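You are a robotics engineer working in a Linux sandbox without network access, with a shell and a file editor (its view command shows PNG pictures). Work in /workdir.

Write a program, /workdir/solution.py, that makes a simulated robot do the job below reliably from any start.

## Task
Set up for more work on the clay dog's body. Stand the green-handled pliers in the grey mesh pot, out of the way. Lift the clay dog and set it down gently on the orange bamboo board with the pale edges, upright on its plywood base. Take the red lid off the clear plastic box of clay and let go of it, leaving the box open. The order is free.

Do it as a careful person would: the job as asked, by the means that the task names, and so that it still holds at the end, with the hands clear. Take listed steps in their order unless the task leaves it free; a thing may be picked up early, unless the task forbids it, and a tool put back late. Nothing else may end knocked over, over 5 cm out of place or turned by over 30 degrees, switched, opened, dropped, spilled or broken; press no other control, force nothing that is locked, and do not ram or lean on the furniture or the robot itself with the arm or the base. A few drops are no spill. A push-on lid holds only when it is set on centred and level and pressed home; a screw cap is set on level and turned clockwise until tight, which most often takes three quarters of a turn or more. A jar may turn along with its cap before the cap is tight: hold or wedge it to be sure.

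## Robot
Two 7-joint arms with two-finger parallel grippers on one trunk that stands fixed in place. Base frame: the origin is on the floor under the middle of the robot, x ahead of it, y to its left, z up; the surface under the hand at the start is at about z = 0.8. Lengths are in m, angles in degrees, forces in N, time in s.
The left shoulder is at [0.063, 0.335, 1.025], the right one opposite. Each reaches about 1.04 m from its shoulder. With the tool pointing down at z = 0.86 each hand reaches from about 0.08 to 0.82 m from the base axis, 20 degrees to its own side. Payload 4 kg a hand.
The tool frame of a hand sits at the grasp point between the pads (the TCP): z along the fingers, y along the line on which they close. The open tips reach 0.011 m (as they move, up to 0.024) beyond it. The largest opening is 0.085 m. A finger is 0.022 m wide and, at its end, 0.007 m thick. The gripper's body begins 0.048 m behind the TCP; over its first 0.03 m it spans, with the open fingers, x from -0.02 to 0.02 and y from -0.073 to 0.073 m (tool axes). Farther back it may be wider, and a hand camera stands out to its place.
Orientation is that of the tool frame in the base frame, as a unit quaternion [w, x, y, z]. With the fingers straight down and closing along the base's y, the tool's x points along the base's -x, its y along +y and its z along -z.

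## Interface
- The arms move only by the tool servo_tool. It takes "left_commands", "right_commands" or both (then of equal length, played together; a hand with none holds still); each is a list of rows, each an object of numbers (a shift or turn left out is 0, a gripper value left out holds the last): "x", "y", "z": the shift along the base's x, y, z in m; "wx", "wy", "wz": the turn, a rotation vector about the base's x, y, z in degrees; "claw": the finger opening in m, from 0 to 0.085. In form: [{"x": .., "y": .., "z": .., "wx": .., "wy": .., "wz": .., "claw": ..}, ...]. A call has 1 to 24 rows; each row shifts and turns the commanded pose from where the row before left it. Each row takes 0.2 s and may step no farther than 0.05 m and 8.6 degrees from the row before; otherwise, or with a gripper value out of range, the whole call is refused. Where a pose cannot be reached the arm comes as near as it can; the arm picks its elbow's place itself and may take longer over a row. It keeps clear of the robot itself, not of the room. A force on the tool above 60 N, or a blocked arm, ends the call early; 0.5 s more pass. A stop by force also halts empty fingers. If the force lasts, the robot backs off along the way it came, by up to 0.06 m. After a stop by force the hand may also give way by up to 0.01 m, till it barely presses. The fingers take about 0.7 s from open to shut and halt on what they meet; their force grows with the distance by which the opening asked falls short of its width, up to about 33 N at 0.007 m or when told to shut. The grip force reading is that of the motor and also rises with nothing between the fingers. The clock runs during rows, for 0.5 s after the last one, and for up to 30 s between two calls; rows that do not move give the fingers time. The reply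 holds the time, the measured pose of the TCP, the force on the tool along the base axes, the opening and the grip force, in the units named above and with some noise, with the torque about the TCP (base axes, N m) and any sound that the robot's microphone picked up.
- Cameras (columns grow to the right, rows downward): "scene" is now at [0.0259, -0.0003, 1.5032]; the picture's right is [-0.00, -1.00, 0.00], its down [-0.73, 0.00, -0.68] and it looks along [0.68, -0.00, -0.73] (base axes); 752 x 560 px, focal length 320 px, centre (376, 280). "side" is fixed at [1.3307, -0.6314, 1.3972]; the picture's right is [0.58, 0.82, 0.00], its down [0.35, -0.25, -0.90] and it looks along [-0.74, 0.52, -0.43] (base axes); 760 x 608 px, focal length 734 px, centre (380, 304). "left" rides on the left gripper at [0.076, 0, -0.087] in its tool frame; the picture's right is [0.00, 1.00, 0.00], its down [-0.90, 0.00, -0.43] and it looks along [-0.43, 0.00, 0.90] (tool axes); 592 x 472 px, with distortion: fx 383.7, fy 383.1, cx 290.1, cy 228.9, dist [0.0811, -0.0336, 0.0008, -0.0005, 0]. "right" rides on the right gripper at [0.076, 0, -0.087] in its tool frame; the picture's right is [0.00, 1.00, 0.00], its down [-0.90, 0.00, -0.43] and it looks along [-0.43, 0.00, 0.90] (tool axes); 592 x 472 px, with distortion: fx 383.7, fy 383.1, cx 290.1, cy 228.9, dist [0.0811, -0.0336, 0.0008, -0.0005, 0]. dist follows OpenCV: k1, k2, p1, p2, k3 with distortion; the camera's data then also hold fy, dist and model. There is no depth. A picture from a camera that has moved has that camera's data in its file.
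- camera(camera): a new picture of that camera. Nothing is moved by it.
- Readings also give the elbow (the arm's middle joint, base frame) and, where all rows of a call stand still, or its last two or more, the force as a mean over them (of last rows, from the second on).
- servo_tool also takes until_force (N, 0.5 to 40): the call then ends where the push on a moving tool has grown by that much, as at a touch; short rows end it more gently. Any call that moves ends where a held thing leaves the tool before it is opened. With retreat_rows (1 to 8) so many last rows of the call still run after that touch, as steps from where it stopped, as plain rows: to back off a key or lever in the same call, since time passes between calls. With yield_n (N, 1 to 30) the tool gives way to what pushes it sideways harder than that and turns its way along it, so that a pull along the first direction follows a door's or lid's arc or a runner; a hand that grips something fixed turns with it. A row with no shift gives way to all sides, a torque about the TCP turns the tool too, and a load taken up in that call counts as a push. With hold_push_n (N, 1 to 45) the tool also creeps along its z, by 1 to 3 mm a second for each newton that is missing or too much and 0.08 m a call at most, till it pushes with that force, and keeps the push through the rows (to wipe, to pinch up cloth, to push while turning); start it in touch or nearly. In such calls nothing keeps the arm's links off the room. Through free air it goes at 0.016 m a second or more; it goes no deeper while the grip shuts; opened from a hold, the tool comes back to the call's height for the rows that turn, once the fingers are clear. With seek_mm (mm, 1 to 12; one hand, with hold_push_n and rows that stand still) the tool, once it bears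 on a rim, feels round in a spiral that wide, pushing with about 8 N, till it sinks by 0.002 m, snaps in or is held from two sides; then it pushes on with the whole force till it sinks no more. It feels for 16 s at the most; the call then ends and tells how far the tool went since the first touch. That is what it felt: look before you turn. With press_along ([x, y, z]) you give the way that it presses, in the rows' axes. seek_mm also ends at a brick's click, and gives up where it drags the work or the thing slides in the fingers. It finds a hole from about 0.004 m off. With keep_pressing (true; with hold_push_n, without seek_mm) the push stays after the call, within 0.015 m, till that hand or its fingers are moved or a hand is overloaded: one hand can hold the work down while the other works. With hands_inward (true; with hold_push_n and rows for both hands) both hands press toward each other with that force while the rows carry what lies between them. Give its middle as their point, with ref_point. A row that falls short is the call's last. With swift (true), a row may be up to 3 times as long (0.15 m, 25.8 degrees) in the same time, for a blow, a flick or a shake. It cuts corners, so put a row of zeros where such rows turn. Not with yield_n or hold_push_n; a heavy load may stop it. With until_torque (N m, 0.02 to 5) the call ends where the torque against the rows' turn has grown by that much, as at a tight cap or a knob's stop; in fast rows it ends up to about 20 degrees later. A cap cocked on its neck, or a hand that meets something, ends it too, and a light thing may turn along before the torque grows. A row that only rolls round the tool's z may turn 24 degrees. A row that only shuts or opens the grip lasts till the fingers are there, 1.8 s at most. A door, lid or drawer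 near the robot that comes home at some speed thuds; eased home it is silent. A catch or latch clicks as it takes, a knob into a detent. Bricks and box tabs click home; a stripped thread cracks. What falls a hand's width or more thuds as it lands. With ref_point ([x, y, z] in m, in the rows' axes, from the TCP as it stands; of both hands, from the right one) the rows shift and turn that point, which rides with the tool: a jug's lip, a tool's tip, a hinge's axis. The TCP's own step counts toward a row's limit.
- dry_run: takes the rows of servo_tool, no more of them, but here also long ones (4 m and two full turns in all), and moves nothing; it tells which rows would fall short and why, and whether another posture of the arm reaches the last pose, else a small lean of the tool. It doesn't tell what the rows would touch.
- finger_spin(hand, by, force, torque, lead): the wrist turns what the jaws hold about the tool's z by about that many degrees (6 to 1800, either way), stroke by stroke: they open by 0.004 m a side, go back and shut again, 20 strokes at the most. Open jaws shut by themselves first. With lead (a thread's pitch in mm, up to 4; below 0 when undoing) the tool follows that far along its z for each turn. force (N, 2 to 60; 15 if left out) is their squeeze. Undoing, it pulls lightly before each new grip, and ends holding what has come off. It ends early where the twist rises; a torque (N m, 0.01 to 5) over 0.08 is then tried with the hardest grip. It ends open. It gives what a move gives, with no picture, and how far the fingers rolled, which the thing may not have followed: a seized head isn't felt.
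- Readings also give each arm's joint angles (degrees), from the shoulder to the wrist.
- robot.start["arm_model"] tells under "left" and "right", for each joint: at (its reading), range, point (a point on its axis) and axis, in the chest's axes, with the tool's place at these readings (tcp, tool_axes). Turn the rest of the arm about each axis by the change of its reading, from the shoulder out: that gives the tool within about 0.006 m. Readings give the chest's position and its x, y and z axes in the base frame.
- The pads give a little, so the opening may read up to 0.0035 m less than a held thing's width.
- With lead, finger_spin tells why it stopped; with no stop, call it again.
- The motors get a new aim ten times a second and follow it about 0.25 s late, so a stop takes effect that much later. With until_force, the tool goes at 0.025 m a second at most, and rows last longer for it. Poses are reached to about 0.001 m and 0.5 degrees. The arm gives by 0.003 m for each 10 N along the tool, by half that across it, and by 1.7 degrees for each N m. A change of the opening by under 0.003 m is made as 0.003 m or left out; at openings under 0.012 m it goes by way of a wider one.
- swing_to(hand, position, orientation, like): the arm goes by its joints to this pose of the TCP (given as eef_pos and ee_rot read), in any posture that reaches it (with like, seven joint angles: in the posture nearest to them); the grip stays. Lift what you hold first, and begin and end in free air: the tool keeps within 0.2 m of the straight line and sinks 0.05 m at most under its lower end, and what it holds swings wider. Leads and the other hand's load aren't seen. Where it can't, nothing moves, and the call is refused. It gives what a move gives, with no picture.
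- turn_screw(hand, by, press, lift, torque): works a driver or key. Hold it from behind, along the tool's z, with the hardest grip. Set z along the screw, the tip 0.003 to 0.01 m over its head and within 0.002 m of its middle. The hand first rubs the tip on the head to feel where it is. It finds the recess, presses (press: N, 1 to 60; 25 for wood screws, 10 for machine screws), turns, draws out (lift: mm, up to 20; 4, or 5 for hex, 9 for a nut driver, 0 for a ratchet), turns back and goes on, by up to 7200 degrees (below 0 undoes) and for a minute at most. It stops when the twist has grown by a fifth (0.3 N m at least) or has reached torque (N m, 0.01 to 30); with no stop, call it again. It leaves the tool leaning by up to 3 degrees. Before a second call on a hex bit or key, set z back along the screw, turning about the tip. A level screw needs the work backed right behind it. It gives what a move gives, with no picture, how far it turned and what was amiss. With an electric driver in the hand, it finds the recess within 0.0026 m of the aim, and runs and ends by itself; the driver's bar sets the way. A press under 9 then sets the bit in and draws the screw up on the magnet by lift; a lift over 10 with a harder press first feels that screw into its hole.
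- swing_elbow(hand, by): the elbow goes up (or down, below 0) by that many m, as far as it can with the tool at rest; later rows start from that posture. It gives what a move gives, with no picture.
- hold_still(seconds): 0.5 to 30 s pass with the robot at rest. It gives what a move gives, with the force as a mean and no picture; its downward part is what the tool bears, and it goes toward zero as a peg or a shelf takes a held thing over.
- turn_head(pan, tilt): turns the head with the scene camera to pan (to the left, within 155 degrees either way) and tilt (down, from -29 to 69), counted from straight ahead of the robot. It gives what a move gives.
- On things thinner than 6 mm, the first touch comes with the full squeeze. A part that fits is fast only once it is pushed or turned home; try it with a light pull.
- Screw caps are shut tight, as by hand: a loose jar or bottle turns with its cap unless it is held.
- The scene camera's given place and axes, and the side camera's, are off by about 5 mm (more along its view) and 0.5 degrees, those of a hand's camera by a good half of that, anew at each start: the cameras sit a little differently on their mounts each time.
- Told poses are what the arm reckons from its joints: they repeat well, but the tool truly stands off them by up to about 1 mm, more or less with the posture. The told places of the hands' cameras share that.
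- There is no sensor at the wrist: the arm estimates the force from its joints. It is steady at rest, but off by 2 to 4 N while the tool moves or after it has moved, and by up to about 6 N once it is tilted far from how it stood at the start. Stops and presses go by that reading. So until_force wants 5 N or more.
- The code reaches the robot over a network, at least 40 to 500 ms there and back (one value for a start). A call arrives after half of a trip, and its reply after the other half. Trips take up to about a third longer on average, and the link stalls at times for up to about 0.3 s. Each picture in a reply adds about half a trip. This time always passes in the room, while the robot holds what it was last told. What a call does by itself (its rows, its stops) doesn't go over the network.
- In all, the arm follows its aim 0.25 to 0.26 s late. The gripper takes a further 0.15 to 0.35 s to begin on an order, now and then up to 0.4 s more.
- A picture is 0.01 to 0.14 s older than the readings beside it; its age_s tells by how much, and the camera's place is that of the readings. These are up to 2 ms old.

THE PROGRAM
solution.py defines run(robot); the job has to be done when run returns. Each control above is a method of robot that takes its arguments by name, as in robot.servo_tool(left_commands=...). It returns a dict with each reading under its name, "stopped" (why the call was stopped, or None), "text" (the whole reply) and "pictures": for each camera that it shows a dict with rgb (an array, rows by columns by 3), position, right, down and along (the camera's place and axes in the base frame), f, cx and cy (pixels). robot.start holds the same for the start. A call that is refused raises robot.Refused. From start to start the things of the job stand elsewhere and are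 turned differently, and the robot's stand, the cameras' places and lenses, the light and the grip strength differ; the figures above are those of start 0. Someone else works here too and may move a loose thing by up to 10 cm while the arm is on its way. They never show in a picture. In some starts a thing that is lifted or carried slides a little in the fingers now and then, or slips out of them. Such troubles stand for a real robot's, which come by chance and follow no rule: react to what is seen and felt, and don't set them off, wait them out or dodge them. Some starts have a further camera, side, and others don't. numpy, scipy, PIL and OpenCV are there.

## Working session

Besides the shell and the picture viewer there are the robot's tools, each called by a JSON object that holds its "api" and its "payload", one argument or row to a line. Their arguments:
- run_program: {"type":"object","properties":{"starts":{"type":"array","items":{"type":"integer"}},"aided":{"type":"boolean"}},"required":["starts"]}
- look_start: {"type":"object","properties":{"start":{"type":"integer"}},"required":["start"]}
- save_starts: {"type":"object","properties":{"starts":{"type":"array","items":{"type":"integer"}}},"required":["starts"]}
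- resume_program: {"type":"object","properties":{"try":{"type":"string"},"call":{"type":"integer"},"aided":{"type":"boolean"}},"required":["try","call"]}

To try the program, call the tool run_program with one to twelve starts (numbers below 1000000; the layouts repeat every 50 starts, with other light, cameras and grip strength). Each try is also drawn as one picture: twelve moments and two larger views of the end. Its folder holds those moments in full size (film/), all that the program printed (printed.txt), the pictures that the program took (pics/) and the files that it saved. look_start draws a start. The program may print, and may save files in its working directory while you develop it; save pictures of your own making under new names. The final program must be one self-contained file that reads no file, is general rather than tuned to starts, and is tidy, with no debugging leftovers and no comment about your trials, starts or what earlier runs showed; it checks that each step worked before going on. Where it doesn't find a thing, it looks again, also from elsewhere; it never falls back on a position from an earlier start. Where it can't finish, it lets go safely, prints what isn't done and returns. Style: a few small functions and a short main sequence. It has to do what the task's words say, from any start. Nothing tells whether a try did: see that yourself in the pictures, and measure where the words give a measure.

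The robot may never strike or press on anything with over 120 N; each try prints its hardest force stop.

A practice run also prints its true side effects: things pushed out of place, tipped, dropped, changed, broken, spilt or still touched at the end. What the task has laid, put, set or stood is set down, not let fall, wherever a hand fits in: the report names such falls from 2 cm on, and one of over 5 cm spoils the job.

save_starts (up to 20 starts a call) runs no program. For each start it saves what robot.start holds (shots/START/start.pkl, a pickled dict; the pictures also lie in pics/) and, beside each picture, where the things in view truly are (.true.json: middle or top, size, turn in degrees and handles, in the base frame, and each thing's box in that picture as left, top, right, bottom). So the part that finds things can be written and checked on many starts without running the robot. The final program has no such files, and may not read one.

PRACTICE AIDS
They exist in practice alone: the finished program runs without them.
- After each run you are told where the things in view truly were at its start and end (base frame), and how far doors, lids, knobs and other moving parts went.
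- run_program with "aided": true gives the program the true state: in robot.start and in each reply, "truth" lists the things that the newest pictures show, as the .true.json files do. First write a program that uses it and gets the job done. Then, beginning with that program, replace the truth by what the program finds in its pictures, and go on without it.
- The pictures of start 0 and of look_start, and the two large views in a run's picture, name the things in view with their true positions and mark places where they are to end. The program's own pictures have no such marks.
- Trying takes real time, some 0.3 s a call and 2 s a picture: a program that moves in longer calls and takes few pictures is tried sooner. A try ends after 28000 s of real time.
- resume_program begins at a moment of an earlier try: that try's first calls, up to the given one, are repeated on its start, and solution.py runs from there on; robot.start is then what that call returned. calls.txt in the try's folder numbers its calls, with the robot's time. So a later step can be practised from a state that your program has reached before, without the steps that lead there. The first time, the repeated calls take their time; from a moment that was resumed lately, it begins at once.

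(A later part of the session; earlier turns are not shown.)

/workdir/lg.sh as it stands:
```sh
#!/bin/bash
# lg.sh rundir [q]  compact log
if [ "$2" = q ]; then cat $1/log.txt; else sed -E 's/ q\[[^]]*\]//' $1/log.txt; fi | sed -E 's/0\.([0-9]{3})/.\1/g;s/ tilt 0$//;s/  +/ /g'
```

```bash
cd /workdir && ./lg.sh runs/016_start0 | tail -n +91 | grep -v take_dog | cut -c1-110; echo =====; ./lg.sh runs/016_start9 | grep -vE "^(aim|park|see_dog|take_dog #| camera_shift)" | cut -c1-110 | head -90
```

```text
carry_dog #97 t187 R [.434 -.210 .985] F[-2 0 -7] w.0531 
carry_dog #98 t189 R [.450 -.221 .985] F[2 2 -7] w.0531 
carry_dog #99 t192 R [.450 -.221 .960] F[1 0 -3] w.0531 TOUCH 
carry_dog #100 t194 R [.450 -.221 .960] F[1 0 -4] w.0531 TOUCH 
let_go grip .085 #101 t195 R [.450 -.221 .960] F[1 0 2] w.0849 
let_go #102 t197 R [.423 -.200 1.033] F[-1 1 2] w.0849 
let_go #103 t199 R [.410 -.189 1.149] F[1 -1 3] w.0849 
park #104 t200 R [.410 -.189 1.149] F[1 -1 3] w.0849 
park #105 t203 R [.371 -.470 1.270] F[2 1 2] w.0849 
aim #106 t204 L [.371 .470 1.270] F[2 0 -2] w.0851 
aim #107 t208 L [.420 -.154 1.273] F[1 0 -2] w.0851 
see_dog #109 t210 L [.391 -.175 1.273] F[1 -0 -1] w.0851 
 SEE #110 dog [.457 -.200 .791] 317 score 0.91 err [1.9 -1.0 -9.2] -0.8
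aim #111 t213 L [.391 -.175 1.273] F[1 -1 -1] w.0851 
aim #112 t214 L [.430 -.164 1.156] F[1 -1 -1] w.0851 
see_dog #114 t216 L [.411 -.177 1.156] F[2 0 -2] w.0851 
 SEE #115 dog [.456 -.199 .794] 318 score 0.87 err [1.1 0.0 -5.7] -0.3
 plan_board ('[.812 .103 .866 2.876]', 35)
=====
 SEE #9 pot [.534 .269 .800] -1 score 0.53 err [1.6 -0.9 0.0] -0.0
 SEE #12 pot [.532 .270 .800] -4 score 0.66 err [0.4 -0.3 0.0] 0.0
 SEE #15 pliers [.840 .131 .867] 239 score 0.90 err [0.2 -1.0 -3.6] -0.1
 SEE #18 pliers [.839 .131 .870] 239 score 0.99 err [-0.4 -1.0 -0.6] 0.3
 SEE #19 board [.938 .100 .866] 21 score 0.47 err [-0.1 -2.3 0.0] -0.4
 plan_pliers (-1, 0, 0, -24)
take_pliers #20 t31 L [.771 .230 1.031] F[1 -1 -0] w.0851 
take_pliers #21 t33 L [.839 .231 .937] F[1 -1 0] w.0208 
 SEE #22 pliers [.839 .132 .874] 240 score 0.86 err [-1.1 0.1 2.5] 0.9
take_pliers #23 t35 L [.847 .226 .911] F[1 0 0] w.0208 
 SEE #24 pliers [.841 .132 .873] 241 score 0.83 err [1.5 0.2 1.6] 2.3
take_pliers #25 t38 L [.858 .220 .883] F[-0 -1 -0] w.0208 
 SEE #26 pliers [.840 .131 .873] 241 score 0.76 err [-0.1 -1.2 1.9] 1.8
take_pliers grip 0 #27 t40 L [.858 .220 .884] F[-0 -1 0] w.0128 
take_pliers #28 t41 L [.859 .220 .910] F[0 -1 -2] w.0128 
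insert_pliers #31 t47 L [.759 .235 .989] F[1 -1 -1] w.0115 
insert_pliers #33 t54 L [.579 .309 1.098] F[0 -3 0] w.0115 
 SEE #34 pot [.529 .273 .800] 4 score 0.66 err [-3.2 3.3 0.0] 0.0
 fit_pliers d[-5.7 -1.1 -3.4] rot[7 19 3] q0.34
insert_pliers #36 t57 L [.571 .315 1.080] F[-1 -2 -0] w.0115 
 SEE #37 pot [.529 .273 .800] -1 score 0.65 err [-2.9 3.2 0.0] -0.0
insert_pliers #38 t59 L [.571 .314 1.053] F[-0 -2 1] w.0115 
 SEE #39 pot [.529 .273 .800] -1 score 0.63 err [-2.8 3.3 0.0] -0.0
insert_pliers #40 t61 L [.571 .316 1.009] F[-0 -3 2] w.0115 
 SEE #41 pot [.527 .264 .800] -4 score 0.61 err [-2.8 3.1 0.0] 0.0
insert_pliers #42 t63 L [.566 .308 .991] F[0 -2 2] w.0115 TOUCH 
insert_pliers #43 t64 L [.567 .309 .991] F[1 -2 2] w.0115 TOUCH 
insert_pliers #44 t65 L [.567 .308 .991] F[1 -2 0] w.0115 
insert_pliers grip .024 #45 t66 L [.567 .309 .991] F[1 -2 1] w.0237 
insert_pliers #46 t68 L [.557 .376 1.009] F[-1 -1 1] w.0237 
insert_pliers #47 t71 L [.557 .376 1.208] F[-0 -1 2] w.0237 
 fit_pliers d[0.3 4.0 -8.5] rot[-37 16 -25] q0.17
 SEE #53 pliers [.511 .391 .814] 171 score 0.81 err [3.5 15.4 7.5] 2.2 tilt 180
 SEE #56 pliers [.509 .395 .817] 169 score 0.87 err [2.0 19.5 10.8] 0.3 tilt 180
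 plan_pliers (-1, 0, 0, 0)
take_pliers #57 t86 L [.508 .389 .979] F[-0 -2 -1] w.0851 
take_pliers #58 t88 L [.597 .401 .890] F[0 -2 1] w.0211 
 SEE #59 pliers [.515 .394 .815] 170 score 0.86 err [7.2 19.1 9.3] 1.4 tilt 180
take_pliers #60 t90 L [.602 .402 .857] F[-1 -2 0] w.0211 
 SEE #61 pliers [.516 .393 .815] 171 score 0.81 err [8.9 18.1 9.0] 1.9 tilt 180
take_pliers #62 t93 L [.605 .402 .826] F[0 -2 0] w.0211 
 SEE #63 pliers [.513 .394 .812] 171 score 0.62 err [5.8 18.3 6.2] 1.9 tilt 180
take_pliers grip 0 #64 t95 L [.605 .402 .827] F[-0 -2 0] w.0115 
take_pliers #65 t96 L [.605 .402 .852] F[0 -1 -3] w.0115 
insert_pliers #68 t102 L [.505 .390 .932] F[1 -2 -2] w.0122 
insert_pliers #69 t106 L [.581 .281 1.098] F[-0 -2 0] w.0115 
 SEE #70 pot [.506 .250 .800] 6 score 0.65 err [-3.6 2.9 0.0] -0.0
 fit_pliers d[3.1 0.3 -4.3] rot[8 -1 5] q0.52
insert_pliers #72 t109 L [.561 .264 1.083] F[-1 -3 0] w.0115 
 SEE #73 pot [.507 .249 .800] 4 score 0.63 err [-3.4 2.4 0.0] 0.0
insert_pliers #74 t110 L [.561 .262 1.059] F[-2 -2 1] w.0115 
 SEE #75 pot [.507 .249 .800] 11 score 0.58 err [-3.4 2.3 0.0] 0.0
insert_pliers #76 t112 L [.561 .262 1.013] F[-1 -2 2] w.0112 
 SEE #77 pot [.506 .249 .800] 8 score 0.56 err [-4.1 2.4 0.0] 0.0
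insert_pliers #78 t115 L [.552 .263 .973] F[-0 -3 1] w.0112 
insert_pliers #79 t117 L [.553 .264 .956] F[-2 -3 1] w.0112 TOUCH 
insert_pliers #80 t118 L [.552 .263 .956] F[-1 -3 2] w.0112 TOUCH 
insert_pliers #81 t119 L [.552 .263 .956] F[-1 -3 -0] w.0112 
insert_pliers grip .024 #82 t120 L [.553 .263 .957] F[-1 -3 2] w.0243 
insert_pliers #83 t122 L [.547 .333 .958] F[-0 -2 1] w.0243 
insert_pliers #84 t124 L [.547 .333 1.158] F[-1 -3 3] w.0243 
 fit_pliers d[1.0 -6.4 -20.6] rot[-77 17 -1] q0.79
 SEE #92 lid [.520 .068 .872] 0 score 0.83 err [0.4 -1.7 3.5] 0.1
 SEE #95 lid [.521 .070 .866] -1 score 0.92 err [1.1 0.2 -2.1] -0.9
 SEE #98 board [.939 .101 .866] 21 score 0.49 err [1.4 -1.3 0.0] 0.1
 SEE #101 board [.939 .100 .866] 21 score 0.51 err [0.7 -2.0 0.0] -0.2
 SEE #108 dog [.463 -.212 .792] 109 score 0.74 err [-2.0 8.1 -8.0] 1.0
 SEE #113 dog [.463 -.217 .790] 110 score 0.90 err [-1.5 3.1 -9.8] 1.9
take_dog grip 0 #132 t179 R [.478 -.200 .953] F[-3 1 1] w.0538 
carry_dog #134 t182 R [.566 -.181 .984] F[-2 0 -7] w.0538 
carry_dog #135 t188 R [.547 -.222 .985] F[2 1 -8] w.0538 
carry_dog #136 t190 R [.546 -.223 .953] F[4 0 -8] w.0538 TOUCH 
carry_dog #137 t191 R [.546 -.223 .953] F[3 -1 -6] w.0538 TOUCH 
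let_go grip .085 #138 t193 R [.547 -.223 .953] F[2 -1 1] w.0851 
let_go #139 t194 R [.521 -.201 1.027] F[3 1 -0] w.0851 
let_go #140 t195 R [.508 -.190 1.143] F[4 -0 0] w.0851 
 SEE #147 dog [.551 -.196 .797] 317 score 0.83 err [1.5 1.5 -2.9] 1.3
 SEE #152 dog [.548 -.197 .795] 316 score 0.88 err [-1.9 1.0 -4.9] 0.2
 plan_board ('[.912 .100 .866 -5.156]', 48)
take_dog grip 0 #171 t225 L [.543 -.219 .966] F[1 -0 1] w.0525 
let_go grip .085 #173 t230 L [.548 -.219 1.010] F[1 -1 0] w.0851 
let_go #174 t232 L [.501 -.177 1.048] F[1 -1 2] w.0851 ERR 14 1
let_go #175 t234 L [.479 -.157 1.154] F[1 -2 0] w.0851 
 SEE #180 dog [.553 -.212 .792] 314 score 0.78 err [0.1 -0.8 -8.4] -0.6
 SEE #185 dog [.550 -.210 .788] 314 score 0.90 err [-3.3 1.5 -11.6] -0.5
 plan_board ('[.912 .100 .866 -5.156]', 48)
take_dog grip 0 #204 t258 L [.546 -.231 .966] F[1 2 9] w.0518 
```

View /workdir/runs/016_start9/film.png

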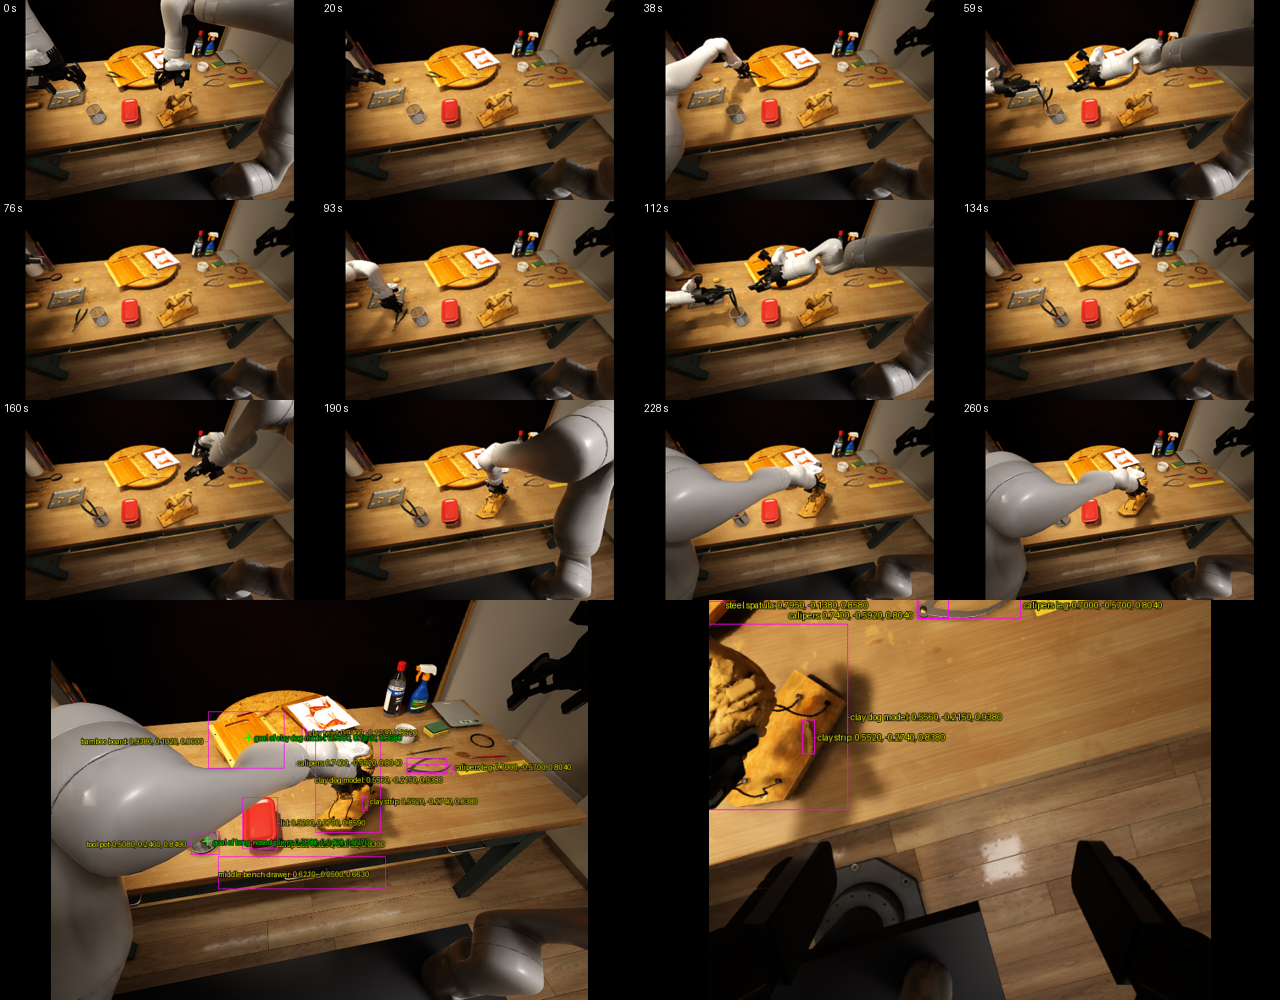

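```bash
cd /workdir && ls && wc -l see.py act.py dbg.py && cat see.py
```

```text
a1.py
a2.py
a3.py
a4.py
a5.py
act.py
dbg.py
dogcloud.npy
e1.py
e10.py
e2.py
e3.py
e4.py
e5.py
e6.py
e7.py
e8.py
e9.py
geo.py
k1.py
k2.py
lg.sh
lib.py
mk.sh
mont.py
pics
runs
see.py
shots
solution.py
start0
t1.py
t2.py
t3.py
t4.py
truth.py
view
  207 see.py
  454 act.py
   63 dbg.py
  724 total
from itertools import product

import cv2
import numpy as np
from scipy.spatial.transform import Rotation

UP = np.array([0.0, 0.0, 1.0])
BENCH, TURNTABLE, BOARD_TOP = 0.8, 0.855, 0.866
POT_HEIGHT, LID_TOP = 0.098, 0.068


# ---------------------------------------------------------------- geometry

def unit(v):
    return v / np.linalg.norm(v)


def wrap(angle):
    return (angle + 180) % 360 - 180


def turn(axes, *angles):
    return Rotation.from_euler(axes, angles if len(angles) > 1 else angles[0], degrees=True).as_matrix()


def place(pose, points):
    """Base-frame points for one or many poses (x, y, z, yaw)."""
    pose, (x, y, z) = np.asarray(pose)[..., None], np.asarray(points).T[:3]
    c, s = np.cos(np.radians(pose[..., 3, :])), np.sin(np.radians(pose[..., 3, :]))
    return np.stack([pose[..., 0, :] + c * x - s * y, pose[..., 1, :] + s * x + c * y, pose[..., 2, :] + z], -1)


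# ---------------------------------------------------------------- shapes

def shape(inside, outside):
    """Rows of x, y, z (given in mm) and a weight: where a thing's cue is to show, and where not."""
    return np.vstack([np.c_[np.array(points) / 1000, np.full(len(points), sign / len(points))]
                      for points, sign in ((inside, 1), (outside, -1))])


def outline(half_x, half_y, corner, z, count=32):
    """Points round a rectangle with rounded corners."""
    angle = (np.arange(count) + 0.5) * 2 * np.pi / count
    normal = np.c_[np.cos(angle), np.sin(angle)]
    core = np.clip(normal * 1.5, -1, 1) * [half_x - corner, half_y - corner]
    straight = np.abs(normal) * 1.5 >= 1
    return [(*xy, z) for xy in core + corner * np.array([unit(n) for n in normal * straight])]


def ring(radius, z, count=24):
    return [(radius * np.cos(a), radius * np.sin(a), z) for a in np.arange(count) * 2 * np.pi / count]


def handles(offsets):
    """Points along both handles of the pliers, from the pivot, with the nose along x."""
    x = np.arange(-108, -25, 8)
    y = np.interp(x, [-115, -100, -80, -60, -40, -24], [19, 21.5, 22, 20.5, 16.5, 11])
    radius = np.interp(x, [-116, -100, -80, -24], [1, 5, 5.5, 4.5])
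    return [(a, side * (b + k * r), 0) for side in (-1, 1) for k in offsets for a, b, r in zip(x, y, radius)]


def both(points):
    return [(x, side * y, z) for side in (-1, 1) for x, y, z in points]


SPINE = [(-90, -32, 171, 20), (-70, -23, 183, 25), (-50, -18, 190, 24), (-30, -18, 190, 25), (-10, -19, 187, 28),
         (10, -19, 185, 28), (30, -17, 188, 30), (48, -14, 193, 30)]
HEAD = [(x, y, 240) for x in (66, 84) for y in (12, 28, 44, 58)]
DOG = shape([(x, y + k * w, top - 6 - 20 * abs(k)) for x, y, top, w in SPINE for k in (-0.8, -0.4, 0, 0.4, 0.8)]
            + [(x, y, top - 14) for x, y, top in HEAD] * 2,
            [(x, y + k * w, 145) for x, y, top, w in SPINE[:-1] for k in (-1.3, 1.3)] * 2
            + [(x, y, top + 7) for x, y, top, w in SPINE] + [(-114, y, 145) for y in (-50, -35, -20)] * 2
            + [(x, y, 222) for x in (42, 108) for y in (10, 25, 40)] * 2)
PLIERS = shape(handles((-0.6, 0, 0.6)) + both([(-112, 19.5, 0), (-27, 12, 0)]) * 3,
               handles((-1.5, 1.5)) + both([(-119, 18.5, 0), (-20, 9.5, 0)]) * 3)
POT = shape(ring(39, 97, 32) * 3 + ring(36, 4, 24) + ring(15, 5, 8), ring(45, 97, 32) + ring(33, 97, 32) + ring(50, 5, 16))
LID = shape(outline(82, 46, 24, -2) + outline(83, 47, 24, -15) + outline(60, 25, 10, -4, 16),
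            outline(91, 55, 30, -9) + outline(100, 64, 36, -9))
BOARD = shape(both([(x, y, 0) for x in (-168, -160, -130, -60, -20, 20, 60, 130, 160, 168) for y in (100, 113)]),
              both([(x, y, 0) for x in (-160, -120, -80, -40, 0, 40, 80, 110) for y in (80, 90, 123)]
                   + [(x, 106, 0) for x in (-181, 181)] * 2 + [(x, 108, 0) for x in (-93, 93)] * 3))


def fingers(gap):
    """Points beside the edges of the open fingertips, in the tool frame; gap is their distance from the edge."""
    return both([(9.7 + gap, y, 9.5) for y in (44, 46, 48)] + [(x, 42.5 - gap, 11.3) for x in (-5, 0, 5)]
                + [(-11, 42.5 - gap, z) for z in (-10, -3, 4)] + [(11, 49 + gap, z) for z in (0, 5)])


FINGERS = shape(fingers(0.5) + fingers(1.5), fingers(-0.5) + fingers(-1.5))


# ---------------------------------------------------------------- seeing

def ramp(value, low, high):
    return np.clip((value - low) / (high - low), 0, 1)


def green(r, g, b):
    return ramp((g - r) / (g + r + 10), -0.09, 0.04) * ramp(g, 150, 100) * ramp(b / (g + 5), 0.2, 0.4)


def grey(r, g, b):
    blue = b / (r + 8)
    return ramp(blue - np.percentile(blue, 25), 0.05, 0.45)


def red(r, g, b):
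    return ramp((r - 2 * g + b) / (r + 15), 0.2, 0.45) * ramp((r - b) / (r + 15), 0.2, 0.4)


def pale(r, g, b):
    return ramp(g / (r + 30), 0.4, 0.85)


def warm(r, g, b):
    return np.sqrt(ramp(r - b, 0, 100))


def axes(picture):
    return np.array([picture['right'], picture['down'], picture['along']])


def lens(picture):
    return (np.array([[picture['f'], 0, picture['cx']], [0, picture.get('fy', picture['f']), picture['cy']], [0, 0, 1]]),
            np.array(picture.get('dist', np.zeros(5)), float))


def cue_of(picture, colour):
    """A function that tells for base-frame points how strongly the picture shows the colour there."""
    matrix, distortion = lens(picture)
    rgb = cv2.GaussianBlur(picture['rgb'].astype(np.float32), (0, 0), 0.8)
    strength = np.pad(cv2.undistort(colour(*rgb.transpose(2, 0, 1)), matrix, distortion), 1)
    to_pixels = (matrix @ axes(picture)).T

    def cue(points):
        q = (points - picture['position']) @ to_pixels
        pixel = np.clip(q[..., :2] / np.maximum(q[..., 2:], 1e-3) + 1.5, 0, np.array(strength.shape[::-1]) - 1).astype(int)
        return strength[pixel[..., 1], pixel[..., 0]]
    return cue


def solid_of(first, second, nearest):
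    """A function that tells which points lie under the surface that two pictures show in stereo."""
    baseline = second['position'] - first['position']
    across = unit(baseline)
    down = unit(np.cross(first['along'], across))
    frame = np.array([across, down, np.cross(across, down)])
    f, scale = first['f'], first['f'] * np.linalg.norm(baseline)
    reach, size = int(np.ceil(scale / nearest / 16)) * 16, max(first['rgb'].shape)
    matrix = np.array([[f, 0, size / 2 + reach], [0, f, size / 2], [0, 0, 1]])
    pair = [cv2.remap(p['rgb'], *cv2.initUndistortRectifyMap(*lens(p), frame @ axes(p).T, matrix, (size + reach, size),
                                                            cv2.CV_32FC1), cv2.INTER_CUBIC) for p in (first, second)]
    disparity = cv2.StereoSGBM_create(0, reach, 5, P1=600, P2=2400, disp12MaxDiff=1, uniquenessRatio=10,
                                      speckleWindowSize=100, speckleRange=1).compute(*pair) / 16
    v, u = np.nonzero((disparity > 3) & (pair[0].max(2) > 25))
    cloud = (np.c_[u - matrix[0, 2], v - matrix[1, 2], np.full(len(u), f)] * (scale / f / disparity[v, u])[:, None]
             @ frame + first['position'])

    def cell(points):
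        return tuple(np.moveaxis(np.clip((points[..., :2] + [0, 0.8]) / 0.002, 0, 799).astype(int), -1, 0))
    top = np.full((800, 800), BENCH, np.float32)
    np.maximum.at(top, cell(cloud), cloud[:, 2].astype(np.float32))
    top = cv2.medianBlur(cv2.morphologyEx(top, cv2.MORPH_CLOSE, np.ones((3, 3))), 3)
    return lambda points: ramp(top[cell(points)] - points[..., 2], -0.006, 0.006)


def climb(score, guesses, spread):
    """The best of the guesses after a random search that narrows step by step, and its score."""
    random, guesses = np.random.default_rng(0), np.array(guesses, float)
    for step in range(9):
        best = guesses[np.argsort(-score(guesses))[:20]]
        noise = random.normal(size=(1500, len(spread))) * spread * 0.7 ** step
        guesses = np.vstack([best, best[random.integers(len(best), size=len(noise))] + noise])
    scores = score(guesses)
    best = np.argsort(-scores)[:10]
    return guesses[best[0]], scores[best[0]]


def locate(cue, model, near, reach, heights, yaws=range(0, 360, 6), rise=0.0):
    """The pose (x, y, z, yaw) within reach of a place at which the model fits the cue best, and how well."""
    step = 0.003
    half = int(np.hypot(*model.T[:2]).max() / step) + 2
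    span = np.arange(-int(reach / step) - half, int(reach / step) + half + 1) * step
    grid = np.stack(np.meshgrid(span + near[0], span + near[1], 0, indexing='ij'), -1)[:, :, 0]
    levels = np.round(model[:, 2] / 0.02) * 0.02
    guesses = []
    for height in heights:
        layers = {level: cv2.blur(cue(grid + UP * (height + model[levels == level, 2].mean())).astype(np.float32), (2, 2))
                  for level in set(levels)}
        for yaw in yaws:
            cells, fit = np.round(place([0, 0, 0, yaw], model)[:, :2] / step).astype(int) + half, 0
            for level, layer in layers.items():
                kernel = np.zeros((2 * half + 1,) * 2, np.float32)
                np.add.at(kernel, tuple(cells[levels == level].T), model[levels == level, 3])
                fit = fit + cv2.matchTemplate(layer, kernel, cv2.TM_CCORR)
            i, j = np.unravel_index(fit.argmax(), fit.shape)
            guesses.append([*grid[i + half, j + half, :2], height, yaw])
    return climb(lambda poses: cue(place(poses, model)) @ model[:, 3], guesses, [0.004, 0.004, rise, 3])


def camera_shift(picture, position, rotation):
    """How far a hand's camera sits from its told place, in tool axes, from where it sees the open fingertips."""
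    cue = cue_of(picture, warm)
    grid = np.stack(np.meshgrid(*[np.arange(-0.009, 0.01, 0.0015)] * 3), -1).reshape(-1, 3)
    return climb(lambda shifts: cue(position + (FINGERS[:, :3] - shifts[:, None]) @ rotation.T) @ FINGERS[:, 3],
                 grid, [0.001] * 3)
```

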